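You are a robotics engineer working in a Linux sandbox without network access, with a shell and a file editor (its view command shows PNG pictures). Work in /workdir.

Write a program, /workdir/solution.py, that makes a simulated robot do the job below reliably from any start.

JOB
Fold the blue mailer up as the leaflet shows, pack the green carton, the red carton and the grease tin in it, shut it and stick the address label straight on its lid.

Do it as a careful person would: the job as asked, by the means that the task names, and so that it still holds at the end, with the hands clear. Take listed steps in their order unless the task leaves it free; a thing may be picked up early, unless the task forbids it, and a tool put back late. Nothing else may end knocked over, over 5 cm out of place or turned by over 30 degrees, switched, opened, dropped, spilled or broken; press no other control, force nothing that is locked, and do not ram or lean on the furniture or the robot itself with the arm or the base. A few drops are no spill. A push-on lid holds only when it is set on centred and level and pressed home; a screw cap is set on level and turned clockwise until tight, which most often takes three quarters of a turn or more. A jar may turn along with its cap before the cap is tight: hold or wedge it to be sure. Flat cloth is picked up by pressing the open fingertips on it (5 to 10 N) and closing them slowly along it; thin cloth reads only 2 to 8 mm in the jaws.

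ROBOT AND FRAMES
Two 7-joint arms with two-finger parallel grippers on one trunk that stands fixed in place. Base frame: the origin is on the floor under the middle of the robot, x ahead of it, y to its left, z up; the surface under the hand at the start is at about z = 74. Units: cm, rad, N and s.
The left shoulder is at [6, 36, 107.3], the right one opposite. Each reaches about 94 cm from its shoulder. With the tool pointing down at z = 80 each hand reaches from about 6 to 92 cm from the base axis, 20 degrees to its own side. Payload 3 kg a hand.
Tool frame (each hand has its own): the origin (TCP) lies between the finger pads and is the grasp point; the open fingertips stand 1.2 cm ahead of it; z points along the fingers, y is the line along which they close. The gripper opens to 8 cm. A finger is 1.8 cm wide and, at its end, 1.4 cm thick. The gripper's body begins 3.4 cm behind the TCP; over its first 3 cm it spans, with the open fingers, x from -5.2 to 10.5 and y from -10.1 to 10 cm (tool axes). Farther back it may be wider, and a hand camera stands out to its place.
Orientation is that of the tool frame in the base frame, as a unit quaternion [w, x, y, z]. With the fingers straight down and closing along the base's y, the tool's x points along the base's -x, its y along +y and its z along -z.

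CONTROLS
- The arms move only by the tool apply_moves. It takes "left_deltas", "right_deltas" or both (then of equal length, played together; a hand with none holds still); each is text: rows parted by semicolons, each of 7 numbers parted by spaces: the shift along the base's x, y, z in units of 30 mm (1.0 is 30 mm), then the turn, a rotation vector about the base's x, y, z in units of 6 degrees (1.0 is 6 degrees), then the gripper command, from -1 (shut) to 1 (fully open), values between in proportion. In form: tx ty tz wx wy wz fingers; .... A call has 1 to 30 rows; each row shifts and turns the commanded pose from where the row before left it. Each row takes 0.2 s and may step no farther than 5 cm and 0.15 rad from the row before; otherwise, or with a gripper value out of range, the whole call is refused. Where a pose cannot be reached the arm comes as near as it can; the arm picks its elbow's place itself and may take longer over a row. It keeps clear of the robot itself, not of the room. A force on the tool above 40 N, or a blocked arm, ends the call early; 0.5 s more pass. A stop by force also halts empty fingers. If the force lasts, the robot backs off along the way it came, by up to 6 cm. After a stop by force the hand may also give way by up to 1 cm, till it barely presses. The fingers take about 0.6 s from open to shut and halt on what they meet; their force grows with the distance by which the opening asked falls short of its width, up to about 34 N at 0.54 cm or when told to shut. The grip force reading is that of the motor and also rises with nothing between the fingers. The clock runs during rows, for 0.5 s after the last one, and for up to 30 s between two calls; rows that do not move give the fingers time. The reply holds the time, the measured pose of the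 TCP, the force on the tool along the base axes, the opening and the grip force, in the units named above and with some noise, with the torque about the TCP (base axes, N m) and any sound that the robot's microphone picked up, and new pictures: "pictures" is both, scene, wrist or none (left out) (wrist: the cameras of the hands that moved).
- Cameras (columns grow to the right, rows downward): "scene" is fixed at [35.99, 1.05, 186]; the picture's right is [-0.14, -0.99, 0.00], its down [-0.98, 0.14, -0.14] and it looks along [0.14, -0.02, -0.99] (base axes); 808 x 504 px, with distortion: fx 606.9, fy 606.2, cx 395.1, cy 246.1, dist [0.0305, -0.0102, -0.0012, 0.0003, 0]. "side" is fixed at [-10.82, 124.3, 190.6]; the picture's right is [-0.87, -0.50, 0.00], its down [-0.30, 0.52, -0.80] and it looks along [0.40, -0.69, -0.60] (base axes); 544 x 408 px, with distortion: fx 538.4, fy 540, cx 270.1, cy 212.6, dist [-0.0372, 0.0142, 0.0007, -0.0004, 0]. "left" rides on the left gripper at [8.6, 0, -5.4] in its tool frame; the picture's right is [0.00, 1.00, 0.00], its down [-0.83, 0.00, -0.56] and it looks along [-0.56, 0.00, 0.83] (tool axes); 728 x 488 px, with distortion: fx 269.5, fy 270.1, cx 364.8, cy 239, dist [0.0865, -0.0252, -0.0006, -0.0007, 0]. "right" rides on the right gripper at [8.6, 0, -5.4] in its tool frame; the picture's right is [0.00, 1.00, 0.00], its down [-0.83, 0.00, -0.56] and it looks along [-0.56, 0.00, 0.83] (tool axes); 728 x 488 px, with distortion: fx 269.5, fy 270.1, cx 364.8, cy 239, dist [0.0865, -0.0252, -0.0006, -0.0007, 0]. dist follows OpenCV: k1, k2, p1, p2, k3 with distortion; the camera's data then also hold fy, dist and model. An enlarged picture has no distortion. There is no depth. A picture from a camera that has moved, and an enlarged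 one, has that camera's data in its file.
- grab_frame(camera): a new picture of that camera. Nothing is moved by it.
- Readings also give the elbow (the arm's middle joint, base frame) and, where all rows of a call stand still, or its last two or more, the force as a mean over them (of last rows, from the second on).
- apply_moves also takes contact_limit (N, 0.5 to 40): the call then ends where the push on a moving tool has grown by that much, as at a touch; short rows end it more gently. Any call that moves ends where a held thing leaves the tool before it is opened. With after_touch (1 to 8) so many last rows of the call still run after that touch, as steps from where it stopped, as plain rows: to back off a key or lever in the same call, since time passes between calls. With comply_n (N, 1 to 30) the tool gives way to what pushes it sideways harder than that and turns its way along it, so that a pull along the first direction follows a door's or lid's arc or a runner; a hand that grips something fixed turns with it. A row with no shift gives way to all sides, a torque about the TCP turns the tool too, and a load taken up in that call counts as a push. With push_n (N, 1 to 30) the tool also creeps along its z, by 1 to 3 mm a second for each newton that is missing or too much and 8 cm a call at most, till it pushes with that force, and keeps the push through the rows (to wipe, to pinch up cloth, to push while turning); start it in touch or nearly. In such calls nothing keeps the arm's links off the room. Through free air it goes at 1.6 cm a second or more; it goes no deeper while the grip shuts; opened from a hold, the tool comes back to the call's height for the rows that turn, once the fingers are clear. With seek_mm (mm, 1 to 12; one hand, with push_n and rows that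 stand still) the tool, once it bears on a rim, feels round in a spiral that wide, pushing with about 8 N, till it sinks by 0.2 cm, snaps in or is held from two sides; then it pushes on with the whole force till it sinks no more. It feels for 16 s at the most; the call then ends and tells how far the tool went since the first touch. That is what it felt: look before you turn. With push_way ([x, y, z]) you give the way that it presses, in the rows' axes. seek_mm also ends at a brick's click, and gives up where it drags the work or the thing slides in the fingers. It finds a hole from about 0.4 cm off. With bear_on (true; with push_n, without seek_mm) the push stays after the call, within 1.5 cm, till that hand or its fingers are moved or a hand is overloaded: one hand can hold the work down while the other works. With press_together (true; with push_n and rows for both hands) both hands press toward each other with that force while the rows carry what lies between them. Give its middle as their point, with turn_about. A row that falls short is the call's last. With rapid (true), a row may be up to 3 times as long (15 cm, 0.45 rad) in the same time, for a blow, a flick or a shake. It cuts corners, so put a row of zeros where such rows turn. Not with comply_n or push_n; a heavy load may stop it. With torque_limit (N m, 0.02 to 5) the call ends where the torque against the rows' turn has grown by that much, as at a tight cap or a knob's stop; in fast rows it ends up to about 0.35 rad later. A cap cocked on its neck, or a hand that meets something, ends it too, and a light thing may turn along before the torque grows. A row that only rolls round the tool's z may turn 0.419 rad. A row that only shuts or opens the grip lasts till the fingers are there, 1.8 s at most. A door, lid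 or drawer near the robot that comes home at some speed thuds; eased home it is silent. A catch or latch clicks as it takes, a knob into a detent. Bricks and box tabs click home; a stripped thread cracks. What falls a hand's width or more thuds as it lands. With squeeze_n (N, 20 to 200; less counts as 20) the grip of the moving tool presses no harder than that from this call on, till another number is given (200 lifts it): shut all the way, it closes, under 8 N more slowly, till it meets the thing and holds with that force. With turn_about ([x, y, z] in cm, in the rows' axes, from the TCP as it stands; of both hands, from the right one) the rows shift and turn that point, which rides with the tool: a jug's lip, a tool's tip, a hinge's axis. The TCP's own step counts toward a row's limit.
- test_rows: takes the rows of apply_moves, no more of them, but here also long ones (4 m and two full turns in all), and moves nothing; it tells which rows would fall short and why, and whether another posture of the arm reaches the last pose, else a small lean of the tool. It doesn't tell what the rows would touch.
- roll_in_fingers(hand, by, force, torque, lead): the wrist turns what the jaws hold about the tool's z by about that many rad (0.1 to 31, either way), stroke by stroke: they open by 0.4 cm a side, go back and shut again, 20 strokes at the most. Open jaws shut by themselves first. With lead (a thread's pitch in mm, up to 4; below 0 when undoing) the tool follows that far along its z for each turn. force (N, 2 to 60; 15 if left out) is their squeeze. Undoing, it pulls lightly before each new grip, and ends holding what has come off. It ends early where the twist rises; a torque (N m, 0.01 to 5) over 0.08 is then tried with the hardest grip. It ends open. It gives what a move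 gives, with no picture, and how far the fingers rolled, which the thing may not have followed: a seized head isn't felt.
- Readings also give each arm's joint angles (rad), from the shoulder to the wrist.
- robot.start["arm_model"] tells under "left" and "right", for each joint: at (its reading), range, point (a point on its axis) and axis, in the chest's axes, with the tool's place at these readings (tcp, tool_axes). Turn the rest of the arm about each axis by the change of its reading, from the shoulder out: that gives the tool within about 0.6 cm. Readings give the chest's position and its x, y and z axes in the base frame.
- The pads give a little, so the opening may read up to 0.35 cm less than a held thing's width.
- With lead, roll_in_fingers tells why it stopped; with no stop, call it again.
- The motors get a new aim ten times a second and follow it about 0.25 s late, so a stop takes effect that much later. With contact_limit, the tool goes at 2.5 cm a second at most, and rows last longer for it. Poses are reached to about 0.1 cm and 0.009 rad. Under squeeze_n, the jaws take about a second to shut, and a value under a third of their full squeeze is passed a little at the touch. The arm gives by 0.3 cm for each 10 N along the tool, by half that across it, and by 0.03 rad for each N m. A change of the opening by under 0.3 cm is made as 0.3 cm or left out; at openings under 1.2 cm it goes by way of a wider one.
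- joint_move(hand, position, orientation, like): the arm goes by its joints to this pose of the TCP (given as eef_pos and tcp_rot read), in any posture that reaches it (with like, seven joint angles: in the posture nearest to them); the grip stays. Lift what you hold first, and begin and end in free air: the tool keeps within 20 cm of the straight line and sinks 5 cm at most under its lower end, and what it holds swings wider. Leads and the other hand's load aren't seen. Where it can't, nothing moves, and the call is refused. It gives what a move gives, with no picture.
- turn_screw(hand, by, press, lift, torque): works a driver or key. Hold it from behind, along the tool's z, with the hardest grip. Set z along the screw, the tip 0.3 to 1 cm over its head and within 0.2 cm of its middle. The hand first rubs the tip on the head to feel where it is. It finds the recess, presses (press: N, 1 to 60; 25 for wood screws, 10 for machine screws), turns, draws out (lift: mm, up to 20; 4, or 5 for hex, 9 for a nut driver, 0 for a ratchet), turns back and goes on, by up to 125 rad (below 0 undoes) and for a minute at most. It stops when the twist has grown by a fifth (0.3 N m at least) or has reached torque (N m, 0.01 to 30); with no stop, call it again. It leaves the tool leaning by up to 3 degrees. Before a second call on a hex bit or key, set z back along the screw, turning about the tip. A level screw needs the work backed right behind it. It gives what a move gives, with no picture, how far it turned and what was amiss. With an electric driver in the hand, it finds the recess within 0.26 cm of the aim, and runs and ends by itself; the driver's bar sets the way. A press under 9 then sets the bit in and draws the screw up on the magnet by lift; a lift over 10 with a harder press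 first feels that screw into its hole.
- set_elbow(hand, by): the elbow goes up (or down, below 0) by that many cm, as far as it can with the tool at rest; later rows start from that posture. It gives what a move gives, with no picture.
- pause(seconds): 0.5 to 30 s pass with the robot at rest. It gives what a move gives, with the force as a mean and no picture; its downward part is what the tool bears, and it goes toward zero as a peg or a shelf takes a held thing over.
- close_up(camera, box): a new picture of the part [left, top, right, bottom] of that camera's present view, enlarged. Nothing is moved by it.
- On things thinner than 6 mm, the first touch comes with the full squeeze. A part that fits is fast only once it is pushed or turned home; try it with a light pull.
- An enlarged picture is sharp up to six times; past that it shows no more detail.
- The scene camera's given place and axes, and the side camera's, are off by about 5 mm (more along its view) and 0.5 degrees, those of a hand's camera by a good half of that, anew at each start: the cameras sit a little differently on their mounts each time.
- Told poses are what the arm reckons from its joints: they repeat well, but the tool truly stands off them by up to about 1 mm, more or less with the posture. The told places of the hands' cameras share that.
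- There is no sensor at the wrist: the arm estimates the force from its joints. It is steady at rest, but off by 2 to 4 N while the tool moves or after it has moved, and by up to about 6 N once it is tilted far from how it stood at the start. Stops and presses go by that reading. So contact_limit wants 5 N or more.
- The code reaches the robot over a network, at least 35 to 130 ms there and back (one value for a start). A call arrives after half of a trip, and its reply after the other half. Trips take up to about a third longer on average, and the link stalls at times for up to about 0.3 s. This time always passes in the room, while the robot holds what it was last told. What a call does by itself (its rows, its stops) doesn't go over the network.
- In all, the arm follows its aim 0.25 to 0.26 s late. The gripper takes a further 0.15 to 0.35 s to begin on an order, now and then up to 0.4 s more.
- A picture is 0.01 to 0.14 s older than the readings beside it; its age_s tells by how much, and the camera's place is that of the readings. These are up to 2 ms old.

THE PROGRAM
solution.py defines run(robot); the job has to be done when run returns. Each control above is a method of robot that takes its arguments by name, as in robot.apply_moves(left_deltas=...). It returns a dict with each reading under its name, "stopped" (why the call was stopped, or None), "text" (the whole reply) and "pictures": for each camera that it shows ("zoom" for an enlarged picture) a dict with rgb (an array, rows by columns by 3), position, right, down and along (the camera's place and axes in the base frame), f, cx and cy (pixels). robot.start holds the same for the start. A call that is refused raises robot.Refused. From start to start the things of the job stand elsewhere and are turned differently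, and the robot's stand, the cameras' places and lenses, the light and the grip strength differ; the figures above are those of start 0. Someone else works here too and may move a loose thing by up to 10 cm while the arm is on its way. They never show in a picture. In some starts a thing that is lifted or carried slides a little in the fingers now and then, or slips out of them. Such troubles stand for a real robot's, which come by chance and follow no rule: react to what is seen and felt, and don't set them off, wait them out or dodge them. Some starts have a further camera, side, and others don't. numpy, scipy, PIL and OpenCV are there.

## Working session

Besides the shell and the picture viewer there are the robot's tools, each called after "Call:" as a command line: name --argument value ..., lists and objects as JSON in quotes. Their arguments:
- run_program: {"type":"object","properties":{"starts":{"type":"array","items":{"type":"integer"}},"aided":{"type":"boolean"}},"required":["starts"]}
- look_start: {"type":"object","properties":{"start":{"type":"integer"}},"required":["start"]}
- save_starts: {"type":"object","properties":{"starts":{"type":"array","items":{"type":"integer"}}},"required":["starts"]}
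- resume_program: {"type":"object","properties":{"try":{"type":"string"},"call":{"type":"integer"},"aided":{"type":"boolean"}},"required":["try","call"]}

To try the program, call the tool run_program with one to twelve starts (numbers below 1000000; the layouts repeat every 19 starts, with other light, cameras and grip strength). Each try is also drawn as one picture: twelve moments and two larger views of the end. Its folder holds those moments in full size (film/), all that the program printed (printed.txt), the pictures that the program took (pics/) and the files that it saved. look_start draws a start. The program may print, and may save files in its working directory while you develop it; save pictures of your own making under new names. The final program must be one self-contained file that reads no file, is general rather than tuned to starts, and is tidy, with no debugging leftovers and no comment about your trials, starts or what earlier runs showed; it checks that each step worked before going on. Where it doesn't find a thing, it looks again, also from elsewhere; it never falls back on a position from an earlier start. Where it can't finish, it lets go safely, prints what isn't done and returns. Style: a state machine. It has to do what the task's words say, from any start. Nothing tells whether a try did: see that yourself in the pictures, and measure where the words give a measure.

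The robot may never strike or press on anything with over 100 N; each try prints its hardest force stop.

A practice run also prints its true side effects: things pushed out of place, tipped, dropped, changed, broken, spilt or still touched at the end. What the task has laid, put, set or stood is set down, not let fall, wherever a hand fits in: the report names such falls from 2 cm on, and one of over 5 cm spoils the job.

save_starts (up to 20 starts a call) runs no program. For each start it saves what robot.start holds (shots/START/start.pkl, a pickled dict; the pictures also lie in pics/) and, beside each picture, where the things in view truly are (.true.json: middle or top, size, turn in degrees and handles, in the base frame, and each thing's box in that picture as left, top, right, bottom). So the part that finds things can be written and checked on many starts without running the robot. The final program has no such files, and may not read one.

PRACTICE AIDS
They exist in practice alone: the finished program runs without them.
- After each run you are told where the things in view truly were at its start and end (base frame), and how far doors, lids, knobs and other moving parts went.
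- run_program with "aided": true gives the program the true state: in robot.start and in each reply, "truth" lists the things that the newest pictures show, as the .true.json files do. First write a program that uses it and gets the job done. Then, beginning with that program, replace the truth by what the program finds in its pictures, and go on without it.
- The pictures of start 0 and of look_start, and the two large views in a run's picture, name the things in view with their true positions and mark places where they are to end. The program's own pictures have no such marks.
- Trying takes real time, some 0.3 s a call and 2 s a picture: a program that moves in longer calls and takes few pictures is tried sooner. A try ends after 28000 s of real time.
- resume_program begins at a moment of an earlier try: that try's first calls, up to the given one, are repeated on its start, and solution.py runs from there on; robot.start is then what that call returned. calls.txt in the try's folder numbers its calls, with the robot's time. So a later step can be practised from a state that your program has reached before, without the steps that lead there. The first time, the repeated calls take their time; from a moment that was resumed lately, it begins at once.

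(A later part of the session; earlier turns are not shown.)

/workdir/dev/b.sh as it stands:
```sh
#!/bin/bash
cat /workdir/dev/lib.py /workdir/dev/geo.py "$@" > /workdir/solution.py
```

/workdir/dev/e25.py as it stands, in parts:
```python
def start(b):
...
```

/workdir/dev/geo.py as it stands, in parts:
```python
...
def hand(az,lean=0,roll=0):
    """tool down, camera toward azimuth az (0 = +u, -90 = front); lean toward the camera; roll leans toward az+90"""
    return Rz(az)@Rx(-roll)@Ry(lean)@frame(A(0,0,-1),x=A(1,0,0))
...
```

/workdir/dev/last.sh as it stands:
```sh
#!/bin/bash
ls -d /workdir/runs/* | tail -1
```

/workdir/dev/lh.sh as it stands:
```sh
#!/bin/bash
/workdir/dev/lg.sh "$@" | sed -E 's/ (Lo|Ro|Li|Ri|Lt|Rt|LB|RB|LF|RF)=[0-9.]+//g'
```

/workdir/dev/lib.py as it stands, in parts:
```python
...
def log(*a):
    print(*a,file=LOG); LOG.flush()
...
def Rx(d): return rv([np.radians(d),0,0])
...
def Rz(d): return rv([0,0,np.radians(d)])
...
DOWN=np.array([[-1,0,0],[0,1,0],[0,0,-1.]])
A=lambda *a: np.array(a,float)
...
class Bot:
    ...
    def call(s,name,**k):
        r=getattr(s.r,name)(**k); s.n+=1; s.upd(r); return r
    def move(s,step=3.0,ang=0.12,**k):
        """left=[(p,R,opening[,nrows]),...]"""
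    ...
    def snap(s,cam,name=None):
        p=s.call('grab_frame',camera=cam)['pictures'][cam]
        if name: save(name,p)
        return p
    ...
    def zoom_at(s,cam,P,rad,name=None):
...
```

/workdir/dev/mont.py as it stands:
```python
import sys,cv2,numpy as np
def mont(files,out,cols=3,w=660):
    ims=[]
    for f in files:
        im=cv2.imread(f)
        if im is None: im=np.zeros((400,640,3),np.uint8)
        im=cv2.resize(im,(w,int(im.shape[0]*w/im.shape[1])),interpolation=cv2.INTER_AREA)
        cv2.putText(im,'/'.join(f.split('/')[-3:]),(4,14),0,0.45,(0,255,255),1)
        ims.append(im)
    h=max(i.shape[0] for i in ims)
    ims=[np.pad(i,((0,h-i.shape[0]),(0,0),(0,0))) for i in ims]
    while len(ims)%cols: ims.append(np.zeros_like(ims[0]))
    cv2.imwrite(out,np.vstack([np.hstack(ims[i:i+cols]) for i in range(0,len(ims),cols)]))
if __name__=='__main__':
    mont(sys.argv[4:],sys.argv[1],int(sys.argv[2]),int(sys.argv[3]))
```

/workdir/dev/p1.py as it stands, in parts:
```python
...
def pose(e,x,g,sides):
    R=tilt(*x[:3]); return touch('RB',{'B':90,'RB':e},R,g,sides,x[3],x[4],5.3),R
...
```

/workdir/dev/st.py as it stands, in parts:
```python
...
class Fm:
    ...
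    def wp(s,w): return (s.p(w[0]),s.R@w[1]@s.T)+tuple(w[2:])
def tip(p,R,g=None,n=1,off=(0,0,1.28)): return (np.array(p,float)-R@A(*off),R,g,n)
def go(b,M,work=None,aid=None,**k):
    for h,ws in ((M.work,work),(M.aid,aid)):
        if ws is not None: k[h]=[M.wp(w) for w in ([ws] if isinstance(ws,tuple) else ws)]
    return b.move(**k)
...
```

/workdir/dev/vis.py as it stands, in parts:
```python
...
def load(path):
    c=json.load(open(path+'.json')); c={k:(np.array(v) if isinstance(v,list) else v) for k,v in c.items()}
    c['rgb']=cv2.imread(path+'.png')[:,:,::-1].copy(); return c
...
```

View /workdir/v/m1.png

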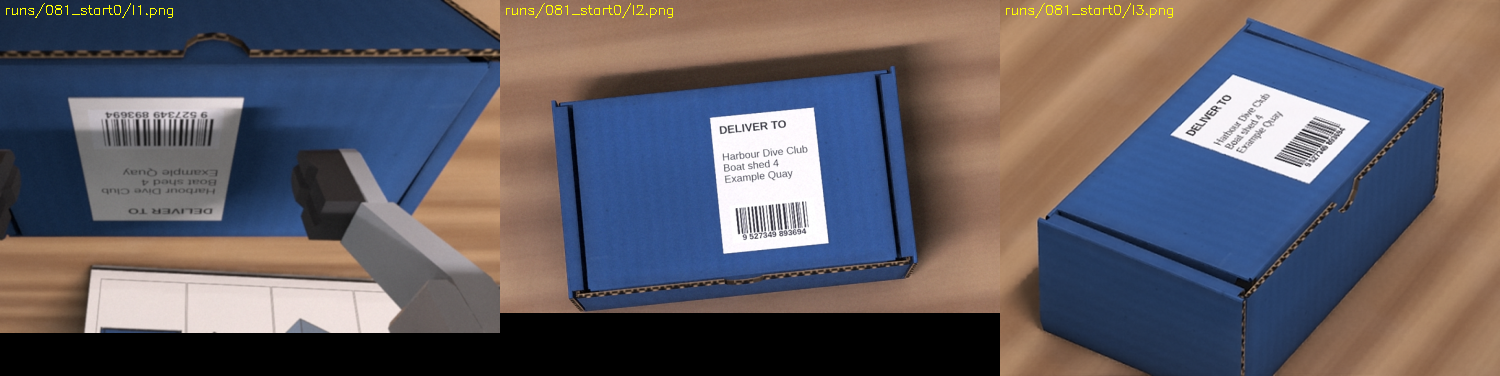

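```bash
cd /workdir; sed -E 's/ (Lo|Ro|Li|Ri|Lt|Rt|LB|RB|LF|RF)=[0-9.]+//g' runs/071_start0/log.txt | cut -c1-170; echo; sed -E 's/ (Lo|Ro|Li|Ri|Lt|Rt|LB|RB|LF|RF)=[0-9.]+//g' runs/070_start0/log.txt | cut -c1-170 | tail -32
```

```text
   FIND [56.11 -0.54 74.  ] -91.8 Rw=93.1
#2 t=578.4 | l e0.06 F0,0,1 o7.97 el22,23 
      >> p0  ([56.1, -0.5, 74.1], -92.0, 0) B=91 F=89.5 lid=71.3 tuck=103.4 Lw=93.1
#4 t=579.7 | l e0.04 F-1,-1,2 o7.97 el23,23 
9 [-0.6, -1.0, 1.8] [-0.01 -3.92  8.98]
      >>   ([56.1, -0.5, 74.1], -92.0, 0) B=91 F=89.5 lid=78.9 tuck=99.1 Lw=93.1
#6 t=580.9 | l e0.08 F0,-1,1 o7.97 el23,22 
8 [0.2, -1.0, 1.4] [ 0.02 -4.15  7.95]
      >>   ([56.1, -0.5, 74.1], -92.0, 0) B=91.1 F=89.5 lid=84.4 tuck=94.9 Lw=93.1
#8 t=582.2 | l e0.06 F0,0,2 o7.97 el23,22 
7.5 [-0.3, 0.4, 1.9] [ 0.   -4.15  7.53]
      >>   ([56.1, -0.5, 74.1], -92.0, 0) B=91.1 F=89.3 lid=86.7 tuck=92.8 Lw=93.1
#10 t=583.5 | l e0.06 F1,1,1 o7.97 el23,22 
7.3 [0.6, 1.1, 1.4] [ 0.02 -4.15  7.32]
      >>   ([56.1, -0.5, 74.1], -92.0, 0) B=91.1 F=89.3 lid=87.9 tuck=91.7 Lw=93.1
#12 t=584.8 | l e0.05 F0,0,1 o7.97 el23,22 
7.1 [-0.5, 0.0, 1.2] [-0.01 -4.08  7.06]
      >>   ([56.1, -0.5, 74.1], -92.0, 0) B=91.1 F=89.3 lid=89.5 tuck=90.2 Lw=93.1
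#14 t=586.0 | l e0.03 F0,0,2 o7.97 el23,22 
6.95 [-0.5, -0.1, 1.9] [-0.   -4.07  6.97]
      >>   ([56.1, -0.5, 74.1], -92.0, 0) B=91.1 F=89.3 lid=90 tuck=89.7 Lw=93.1 Rw=93.1
#16 t=587.3 | l e0.04 F1,0,2 o7.97 el24,22 
6.8 [0.7, -0.2, 1.7] [-0.01 -4.08  6.83]
      >>   ([56.1, -0.5, 74.1], -92.0, 0) B=91.1 F=89.3 lid=91.1 tuck=88.5 Lw=93.1 Rw=93.1
#18 t=589.2 | l e0.09 F0,-1,-1 o7.97 el21,24 
      >> p1  ([56.1, -0.5, 74.1], -92.0, 0) B=91.1 F=89.3 lid=90.8 tuck=88.8 Lw=93.1 Rw=93.1
      >>   ([56.1, -0.5, 74.1], -92.0, 0) B=91.1 F=89.3 lid=90.8 tuck=88.8 Lw=93.1 Rw=93.1
#22 t=612.9 | l e0.09 F0,-1,-1 o7.97 el19,37 | r e0.04 F0,-2,-1 o3.37 el19,-37 
   FIND [56.1  -0.53 74.  ] -91.8 Rw=93.1

#1 t=544.0 | l e0.05 F-1,0,1 o6.26 el26,25 
      >>   ([57.0, -0.5, 74.1], -92.0, 0) B=89.2 lid=0.5 tuck=25.2 Lw=93.2 Rw=93.2
#3 t=545.9 | l e0.24 F1,-1,2 o6.28 el24,25 
      >>   ([57.1, -0.5, 74.1], -92.0, 0) B=89.3 lid=3.1 tuck=39.1 Lw=93.2 Rw=93.1
#5 t=547.8 | l e0.16 F0,0,4 o6.28 el24,25 
      >> t2  ([57.3, -0.5, 74.1], -92.0, 0) B=89.4 F=89.8 lid=4.9 tuck=79 Lw=93.2 Rw=93.1
#7 t=550.9 | l e0.16 F0,-1,4 o3.74 el26,24 
      >> t3  ([57.4, -0.5, 74.1], -92.0, 0) B=90 F=89.8 lid=4.2 tuck=138.2 Lw=93.2 Rw=93.1
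#9 t=552.2 | l e0.16 F0,0,4 o3.74 el26,24 
   REFIND [57.37 -0.5  74.  ] -92.0 B=90 F=89.8 lid=4.2 tuck=138.7 Lw=93.2 Rw=93.1
#12 t=555.4 | l e0.14 F2,-2,2 o4.12 el26,24 
   REFIND [57.33 -0.5  74.  ] -92.0 B=91.1 F=89.8 lid=7.3 tuck=136.7 Lw=93.2 Rw=93.1
#15 t=558.0 | l e0.55 F0,2,12 o4.45 el25,24 
   REFIND [56.4 -0.5 74. ] -92.0 B=91.1 F=89.8 lid=11.1 tuck=134 Lw=93.2 Rw=93.1
#18 t=561.2 | l e0.59 F-2,0,11 o5.51 el24,24 
   REFIND [56.34 -0.59 74.  ] -92.0 B=91 F=89.8 lid=31.4 tuck=121.2 Lw=93.2 Rw=93.1
#21 t=563.7 | l e0.39 F1,-1,4 o6.25 el25,24 
      >> c54  ([56.5, -0.6, 74.1], -92.0, 0) B=91.1 F=89.8 lid=45.9 tuck=118.3 Lw=93.2 Rw=93.1
#23 t=566.2 | l e0.48 F-2,2,8 o7.27 el25,24 
      >> c71  ([56.5, -0.6, 74.1], -92.0, 0) B=91.1 F=89.6 lid=59.3 tuck=106.9 Lw=93.2 Rw=93.1
#25 t=568.6 | l e0.17 F-4,0,6 o7.94 el25,23 
      >> c90  ([56.1, -0.5, 74.1], -92.0, 0) B=91 F=89.5 lid=82 tuck=96.8 Lw=93.1 Rw=93.1
#27 t=570.5 | l e0.06 F1,-1,-3 o7.97 el22,26 
      >> c91  ([56.1, -0.5, 74.1], -92.0, 0) B=91 F=89.5 lid=71.3 tuck=103.4 Lw=93.1 Rw=93.1
#29 t=573.6 | l e0.07 F-1,-1,-2 o7.97 el19,37 | r e0.06 F0,-1,1 o3.37 el19,-37 
   FIND [56.1  -0.53 74.  ] -91.8 Lw=93.1
```

```bash
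cd /workdir; cat > dev/e38.py <<'E'
def see(b,M,tag,cam='left'):
    b.truth={}; b.snap(cam); log('   ',tag,[b.truth.get('blue mailer '+k,{}).get('now') for k in('lid','tuck flap','back wall','front wall')])
def main(b):
    M=Fm(56.1,-.56,-91.8,-1); R=hand(-90)
    f=lambda v,z,g,n=3: tip((0,v,z),R,g,n)
    go(b,M,[f(-4,14,8)]); see(b,M,'start')
    for v,z,g,t in((-4.1,6.8,8,0),(0,6.8,8,0),(3,6.8,2,0),(3,6.6,2,0),(-4.1,6.8,8,0),(-4.1,6.4,8,0),(-4.1,6.8,8,15),(-4.1,6.0,8,3)):
        go(b,M,[f(v,9,g,2),f(v,7.4,g),f(v,z,g,4)]); see(b,M,(v,z))
        if t: b.call('pause',seconds=t)
        go(b,M,[f(v,7.4,g,4),f(v,9,g)]); see(b,M,'up')
E
dev/b.sh dev/st.py dev/e38.py
```

```text
(no output)
```

Call:
resume_program --try "071_start0" --call 310 --aided true

```text
start 0: the program ran to its end; ended at 673 s after 36 calls; force stops 0; side effects: none; picture: runs/082_start0/film.png
truly, at the start (base frame, cm): blue mailer middle [46.0, 2.7, 74.1], turned -73.0 degrees; green carton middle [63.1, 35.1, 75.6], turned -100.0 degrees; blue mailer inside top [46.3, 2.9, 74.3], turned -73.0 degrees; red carton middle [55.4, 36.4, 75.6], turned -100.0 degrees; grease tin middle [47.9, 37.7, 75.6], turned -100.0 degrees; address label middle [48.1, -36.6, 81.5], turned -85.0 degrees; order board middle [55.2, 36.4, 74.4], turned -100.0 degrees; blue mailer left inner wall middle [39.8, 22.6, 74.1], turned to 0.0 degrees (shut 90.0, open 0.0); blue mailer left wall top middle [40.9, 19.0, 74.1], turned to 0.0 degrees (shut 90.0, open 0.0); blue mailer left back ear middle [50.9, 16.9, 74.1], turned to 0.0 degrees (shut 90.0, open 0.0); blue mailer left outer wall middle [42.0, 15.4, 74.1], turned to -0.0 degrees (shut 90.0, open 0.0); blue mailer left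 lid wing middle [59.8, 18.9, 74.1], turned to 0.0 degrees (shut 90.0, open 0.0); blue mailer right back ear middle [58.1, -6.1, 74.1], turned to 0.0 degrees (shut 90.0, open 0.0); blue mailer right wall top middle [51.0, -13.6, 74.1], turned to 0.0 degrees (shut 90.0, open 0.0); blue mailer right outer wall middle [49.9, -10.0, 74.1], turned to -0.0 degrees (shut 90.0, open 0.0); blue mailer right inner wall middle [52.2, -17.1, 74.1], turned to 0.0 degrees (shut 90.0, open 0.0)
truly, at the end (base frame, cm): address label middle [48.1, -36.6, 81.5], turned -85.0 degrees; blue mailer lid middle [56.2, -0.6, 80.8], turned to 91.4 degrees (shut 90.0, open 0.0); blue mailer front wall middle [50.5, -0.4, 77.6], turned to 89.4 degrees (shut 90.0, open 0.0); blue mailer tuck flap middle [50.8, -0.4, 77.5], turned to 88.3 degrees (shut 90.0, open 0.0); blue mailer right wall top middle [55.8, -10.1, 81.0], turned to 92.5 degrees (shut 90.0, open 0.0); blue mailer left wall top middle [56.5, 9.0, 81.0], turned to 92.4 degrees (shut 90.0, open 0.0); blue mailer right lid wing middle [56.0, -9.1, 78.3], turned to 93.1 degrees (shut 90.0, open 0.0); blue mailer left lid wing middle [56.6, 8.0, 78.3], turned to 93.1 degrees (shut 90.0, open 0.0); blue mailer right front ear middle [52.7, -10.0, 77.5], turned to 89.5 degrees (shut 90.0, open 0.0); blue mailer left front ear middle [53.3, 9.0, 77.5], turned to 89.5 degrees (shut 90.0, open 0.0); blue mailer back wall middle [61.7, -0.7, 77.6], turned to 91.0 degrees (shut 90.0, open 0.0); blue mailer right inner wall middle [55.9, -9.7, 77.6], turned to 86.9 degrees (shut 90.0, open 0.0); blue mailer left inner wall middle [56.5, 8.6, 77.6], turned to 87.0 degrees (shut 90.0, open 0.0); blue mailer right outer wall middle [55.8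, -10.4, 77.6], turned to 89.6 degrees (shut 90.0, open 0.0); blue mailer left outer wall middle [56.5, 9.3, 77.6], turned to 89.6 degrees (shut 90.0, open 0.0); label feeder middle [52.4, -36.2, 77.7], turned -85.0 degrees
truly, parts that move: blue mailer left inner wall turns from 90 (shut) to 0 (open) degrees: 0 at the start, 0 to 87 on the way, 87 at the end; blue mailer left wall top turns from 90 (shut) to 0 (open) degrees: 0 at the start, 0 to 92.5 on the way, 92.4 at the end; blue mailer left back ear turns from 90 (shut) to 0 (open) degrees: 0 at the start, 0 to 0 on the way, 0 at the end; blue mailer left outer wall turns from 90 (shut) to 0 (open) degrees: -0 at the start, -0 to 89.6 on the way, 89.6 at the end; blue mailer left lid wing turns from 90 (shut) to 0 (open) degrees: 0 at the start, 0 to 93.1 on the way, 93.1 at the end; blue mailer right back ear turns from 90 (shut) to 0 (open) degrees: 0 at the start, 0 to 0 on the way, 0 at the end; blue mailer right wall top turns from 90 (shut) to 0 (open) degrees: 0 at the start, 0 to 92.5 on the way, 92.5 at the end; blue mailer right outer wall turns from 90 (shut) to 0 (open) degrees: -0 at the start, -0 to 89.6 on the way, 89.6 at the end
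```

```bash
cd /workdir; d=$(dev/last.sh); cut -c1-200 $d/log.txt
```

```text
#1 t=617.0 | l e0.08 F0,0,-1 o7.97 el21,24 
    start [90.8, 88.8, 91.1, 89.3]
#3 t=619.5 | l e0.10 F0,-1,1 o7.97 el24,22 
    (-4.1, 6.8) [90.7, 89.0, 91.1, 89.3]
#5 t=621.6 | l e0.04 F-1,-1,-3 o7.97 el23,23 
    up [90.7, 89.0, 91.1, 89.3]
#7 t=624.1 | l e0.21 F0,1,3 o7.97 el25,22 
    (0, 6.8) [90.8, 88.9, 91.0, 89.3]
#9 t=626.1 | l e0.06 F-1,-1,-3 o7.97 el25,22 
    up [90.5, 89.1, 91.0, 89.3]
#11 t=628.6 | l e0.28 F-1,1,4 o2.03 el27,22 
    (3, 6.8) [90.5, 89.1, 91.0, 89.3]
#13 t=630.7 | l e0.07 F-2,0,-2 o2.03 el26,22 
    up [86.3, 93.2, 91.0, 89.3]
#15 t=633.2 | l e0.49 F-1,2,7 o2.03 el27,22 
    (3, 6.6) [91.5, 88.1, 90.7, 89.3]
#17 t=635.2 | l e0.06 F0,0,-2 o2.03 el26,22 
    up [86.4, 93.1, 90.7, 89.3]
#19 t=637.9 | l e0.07 F1,-2,2 o7.99 el24,22 
    (-4.1, 6.8) [91.2, 88.4, 90.7, 89.3]
#21 t=640.0 | l e0.11 F-2,-1,-4 o7.99 el23,23 
    up [86.5, 92.9, 90.7, 89.3]
#23 t=642.4 | l e0.36 F-2,2,7 o7.99 el24,22 
    (-4.1, 6.4) [91.5, 88.1, 90.9, 89.4]
#25 t=644.5 | l e0.06 F-1,1,-3 o7.99 el23,23 
    up [86.8, 92.8, 90.9, 89.4]
#27 t=647.0 | l e0.09 F0,-1,2 o7.99 el24,22 
    (-4.1, 6.8) [90.8, 88.9, 90.9, 89.4]
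#30 t=664.7 | l e0.10 F-1,-1,-2 o7.99 el23,23 
    up [86.8, 92.8, 90.9, 89.4]
#32 t=667.1 | l e0.75 F-6,2,14 o7.99 el24,22 
    (-4.1, 6.0) [91.5, 88.1, 90.9, 89.4]
#35 t=672.8 | l e0.07 F0,0,-2 o7.99 el23,23 
    up [91.4, 88.3, 91.0, 89.4]
```

```bash
cd /workdir; python3 dev/mont.py v/m1.png 4 480 $(for i in 1 2 3 4 5 6 7 8 9 10 11 12 13 14 15 16; do echo shots/$i/pics/000_scene.png; done); python3 - <<'E'
import pickle,numpy as np
for i in range(19):
    s=pickle.load(open('/workdir/shots/%d/start.pkl'%i,'rb')); c=s['pictures']['scene']
    print(i,np.round(c['position']),np.round(c['along'],2),c['rgb'].shape[:2],round(c['f']),'side' in s['pictures'],s['pictures']['left']['rgb'].shape[:2],round(s['pictures']['left']['f']),np.round(s['left_eef_pos']),np.round(s['right_eef_pos']))
print({k:v for k,v in s['pictures']['left'].items() if k!='rgb'})
E
```

```text
0 [ 36.   1. 186.] [ 0.14 -0.02 -0.99] (504, 808) 607 True (488, 728) 270 [45. 34. 99.] [ 59. -11. 107.]
1 [ 57.   0. 190.] [-0.12 -0.07 -0.99] (504, 808) 562 True (488, 728) 270 [ 56.  40. 101.] [ 55. -16. 102.]
2 [ 48. -13. 184.] [ 0.08  0.04 -1.  ] (504, 808) 452 True (488, 728) 270 [ 60.  23. 103.] [ 62. -19. 106.]
3 [ 31.  15. 187.] [ 0.12 -0.14 -0.98] (504, 808) 541 True (488, 728) 270 [ 45.  44. 105.] [ 62.  -4. 105.]
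4 [ 42.  -7. 188.] [ 0.09  0.02 -1.  ] (504, 808) 527 True (488, 728) 270 [ 43.  29. 106.] [ 67. -13. 103.]
5 [ 35.   4. 187.] [ 0.17  0.01 -0.98] (504, 808) 605 True (488, 728) 270 [ 41.  34. 106.] [ 61.  -2. 101.]
6 [ 54.   9. 183.] [ 0.11  0.01 -0.99] (504, 808) 525 True (488, 728) 270 [ 52.  42. 108.] [ 48.  -6. 100.]
7 [ 39.  -0. 183.] [ 0.15  0.05 -0.99] (504, 808) 430 True (488, 728) 270 [44. 45. 98.] [ 48.  -8. 105.]
8 [ 47.  11. 190.] [ 0.16  0.02 -0.99] (504, 808) 586 True (488, 728) 270 [47. 33. 99.] [ 51.  -8. 102.]
9 [ 10.  13. 215.] [ 0.3  -0.11 -0.95] (504, 808) 684 True (488, 728) 270 [53. 44. 99.] [ 48.  -5. 105.]
10 [ 34. -18. 182.] [ 0.14  0.14 -0.98] (504, 808) 418 True (488, 728) 270 [59. 27. 98.] [ 53. -16. 102.]
11 [ 35. -15. 183.] [ 0.11  0.18 -0.98] (504, 808) 560 True (488, 728) 270 [ 43.  30. 103.] [ 54.  -9. 102.]
12 [ 35.   5. 182.] [ 0.14 -0.15 -0.98] (504, 808) 412 True (488, 728) 270 [ 47.  23. 102.] [ 50. -13. 103.]
13 [ 41. -22. 185.] [ 0.07  0.19 -0.98] (504, 808) 367 True (488, 728) 270 [62. 26. 99.] [ 49. -20. 103.]
14 [ 70.  36. 216.] [-0.18 -0.2  -0.96] (504, 808) 635 True (488, 728) 270 [ 46.  30. 103.] [ 48.  -4. 101.]
15 [ 36. -16. 185.] [ 0.21  0.17 -0.96] (504, 808) 515 True (488, 728) 270 [ 57.  29. 103.] [ 49. -15. 104.]
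16 [ 39.  -5. 185.] [ 0.06  0.1  -0.99] (504, 808) 401 True (488, 728) 270 [ 46.  28. 100.] [ 41.  -6. 107.]
17 [ 40.  -2. 185.] [ 0.06  0.18 -0.98] (504, 808) 359 True (488, 728) 270 [ 43.  46. 101.] [ 48.  -8. 102.]
18 [ 22. -10. 178.] [ 0.38  0.04 -0.92] (504, 808) 583 True (488, 728) 270 [ 47.  27. 105.] [ 54. -16. 108.]
{'position': array([ 38.12,  27.06, 110.59]), 'right': array([-1.5e-03,  1.0e+00, -7.0e-04]), 'down': array([0.8282, 0.0017, 0.5604]), 'along': array([ 5.604e-01,  2.000e-04, -8.282e-01]), 'f': 269.5, 'cx': 364.8, 'cy': 239.0, 'fy': 270.1, 'dist': array([ 0.0865, -0.0252, -0.0006, -0.0007,  0.    ]), 'model': 'radial', 'age_s': 0.048}
```

View /workdir/v/m1.png

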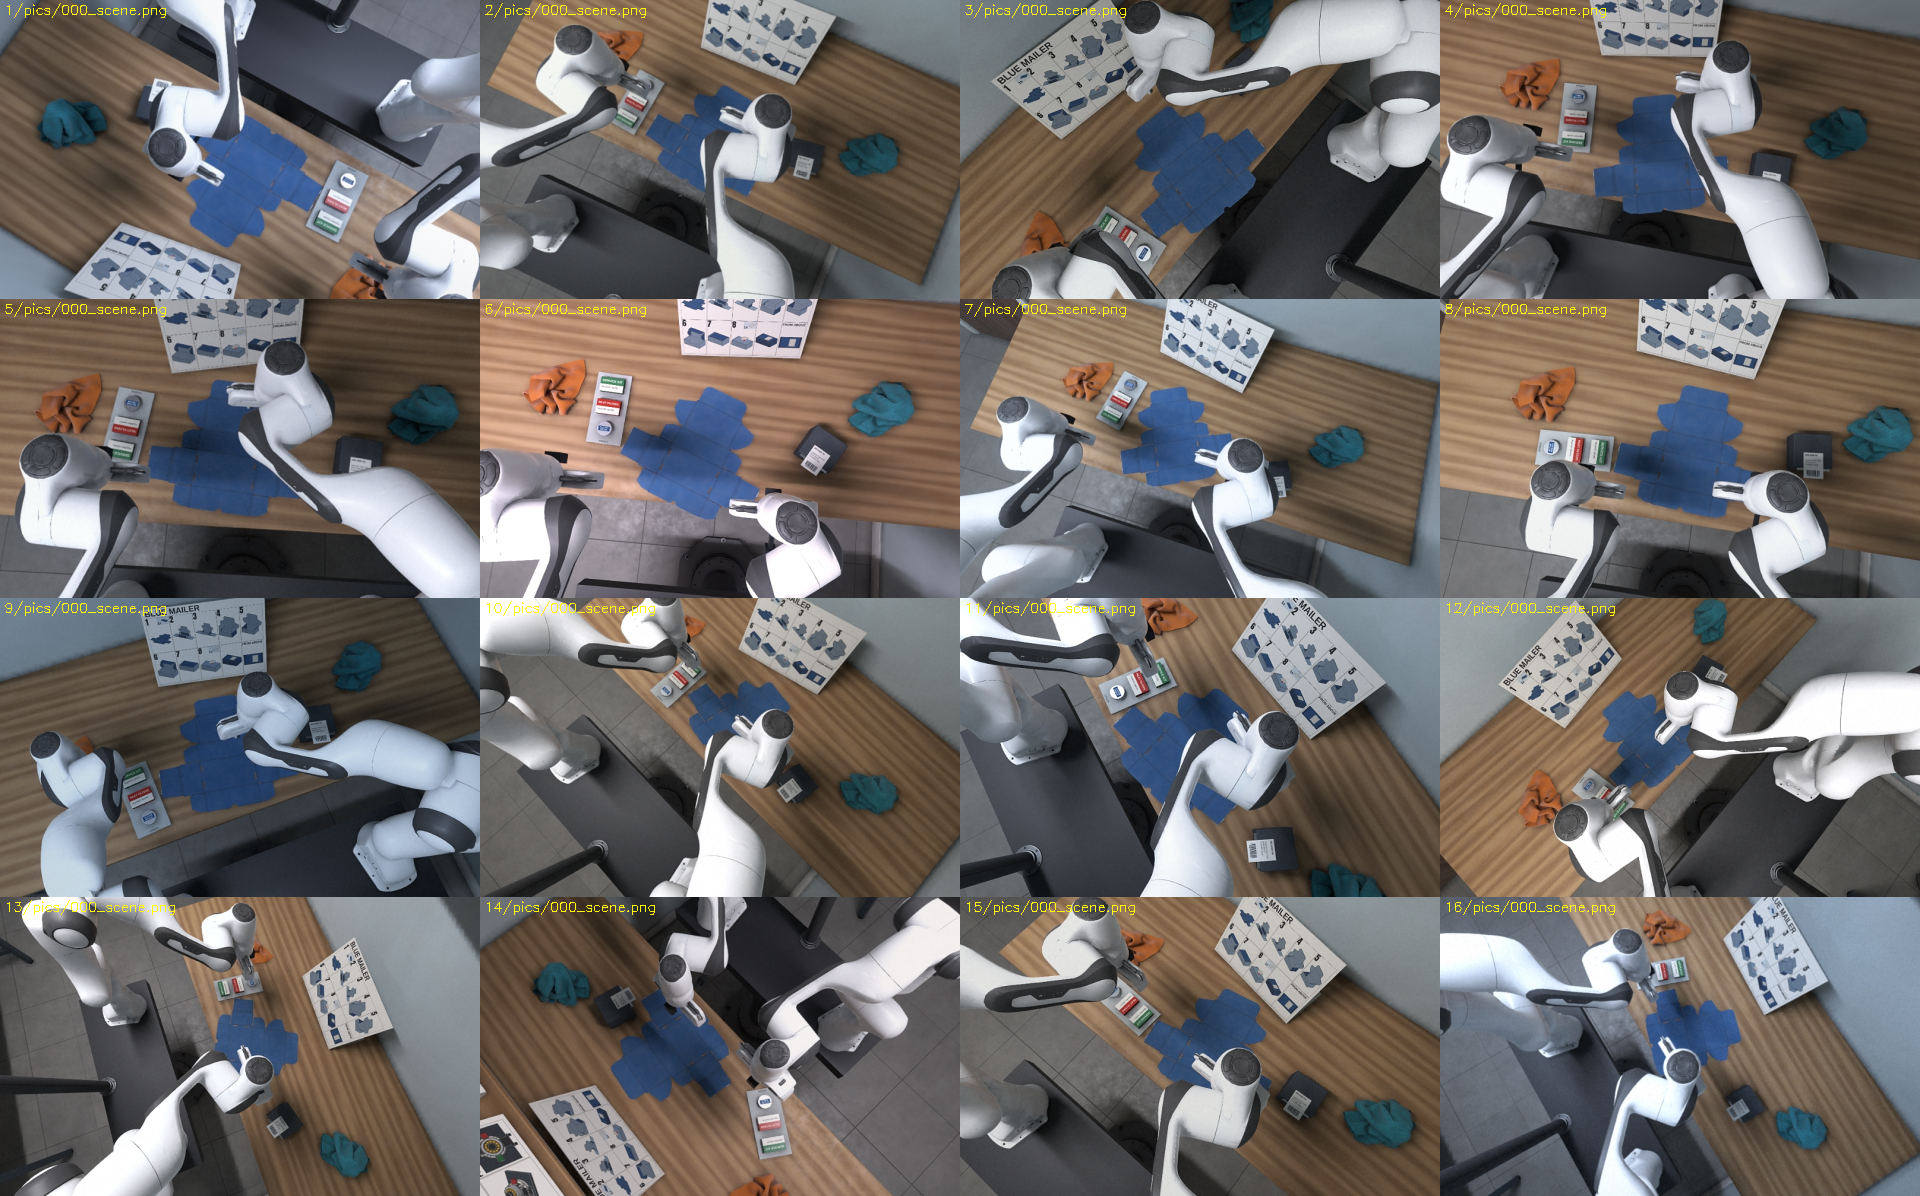

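```bash
cd /workdir; cat > dev/e39.py <<'E'
import pickle
def main(b):
    D={'truth':dict(b.truth),'pics':[]}
    def keep(tag,cam,p):
        D['pics'].append((tag,cam,p,b.pose(cam) if cam in('left','right') else None))
        for k,t in b.truth.items(): D['truth'][k]=t
    for c,p in b.r.start['pictures'].items(): keep('start',c,p)
    x0,y0=b.truth['blue mailer']['centre'][:2]
    Q=Rz(-90)
    b.move(left=(A(58,38,108),Q@hand(180,22)),right=(A(58,-38,108),Q@hand(0,22)),step=4.5,ang=.14)
    keep('park','scene',b.snap('scene'))
    keep('parkz','scene',b.zoom_at('scene',A(x0+8,y0,74),30))
    for h in('left','right'): keep('park',h,b.snap(h))
    b.move(left=(A(x0+14,y0+20,100),Q@hand(90)),right=(A(x0+14,y0-20,100),Q@hand(90)),step=4.5,ang=.14)
    for h in('left','right'): keep('back',h,b.snap(h))
    T=D['truth']; c=np.array(T['red carton']['centre']); t=T['address label']; L=Fm(*t['centre'][:2],t['yaw'])
    b.move(left=(A(c[0],c[1],92),DOWN,6.2),right=L.wp(tip((0,-2,16),hand(0),3)),step=4.5,ang=.14)
    for h in('left','right'): keep('over',h,b.snap(h))
    yaw=(T['red carton']['yaw']+110)%180-110
    b.move(left=(A(c[0],c[1],83),Rz(yaw)@DOWN,6.2),right=L.wp(tip((0,-4,12),Rx(15)@hand(0),3)),step=4.5,ang=.14)
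    for h in('left','right'): keep('near',h,b.snap(h))
    pickle.dump(D,open('data.pkl','wb'))
E
dev/b.sh dev/st.py dev/e39.py; cat runs/081_start0/l2.json
```

```text
{"position": [35.99, 1.05, 186.0], "right": [-0.1378, -0.9905, 0.0], "down": [-0.9803, 0.1364, -0.143], "along": [0.1416, -0.0197, -0.9897], "f": 3013.2, "cx": 439.3, "cy": 392.7, "age_s": 0.054}
```

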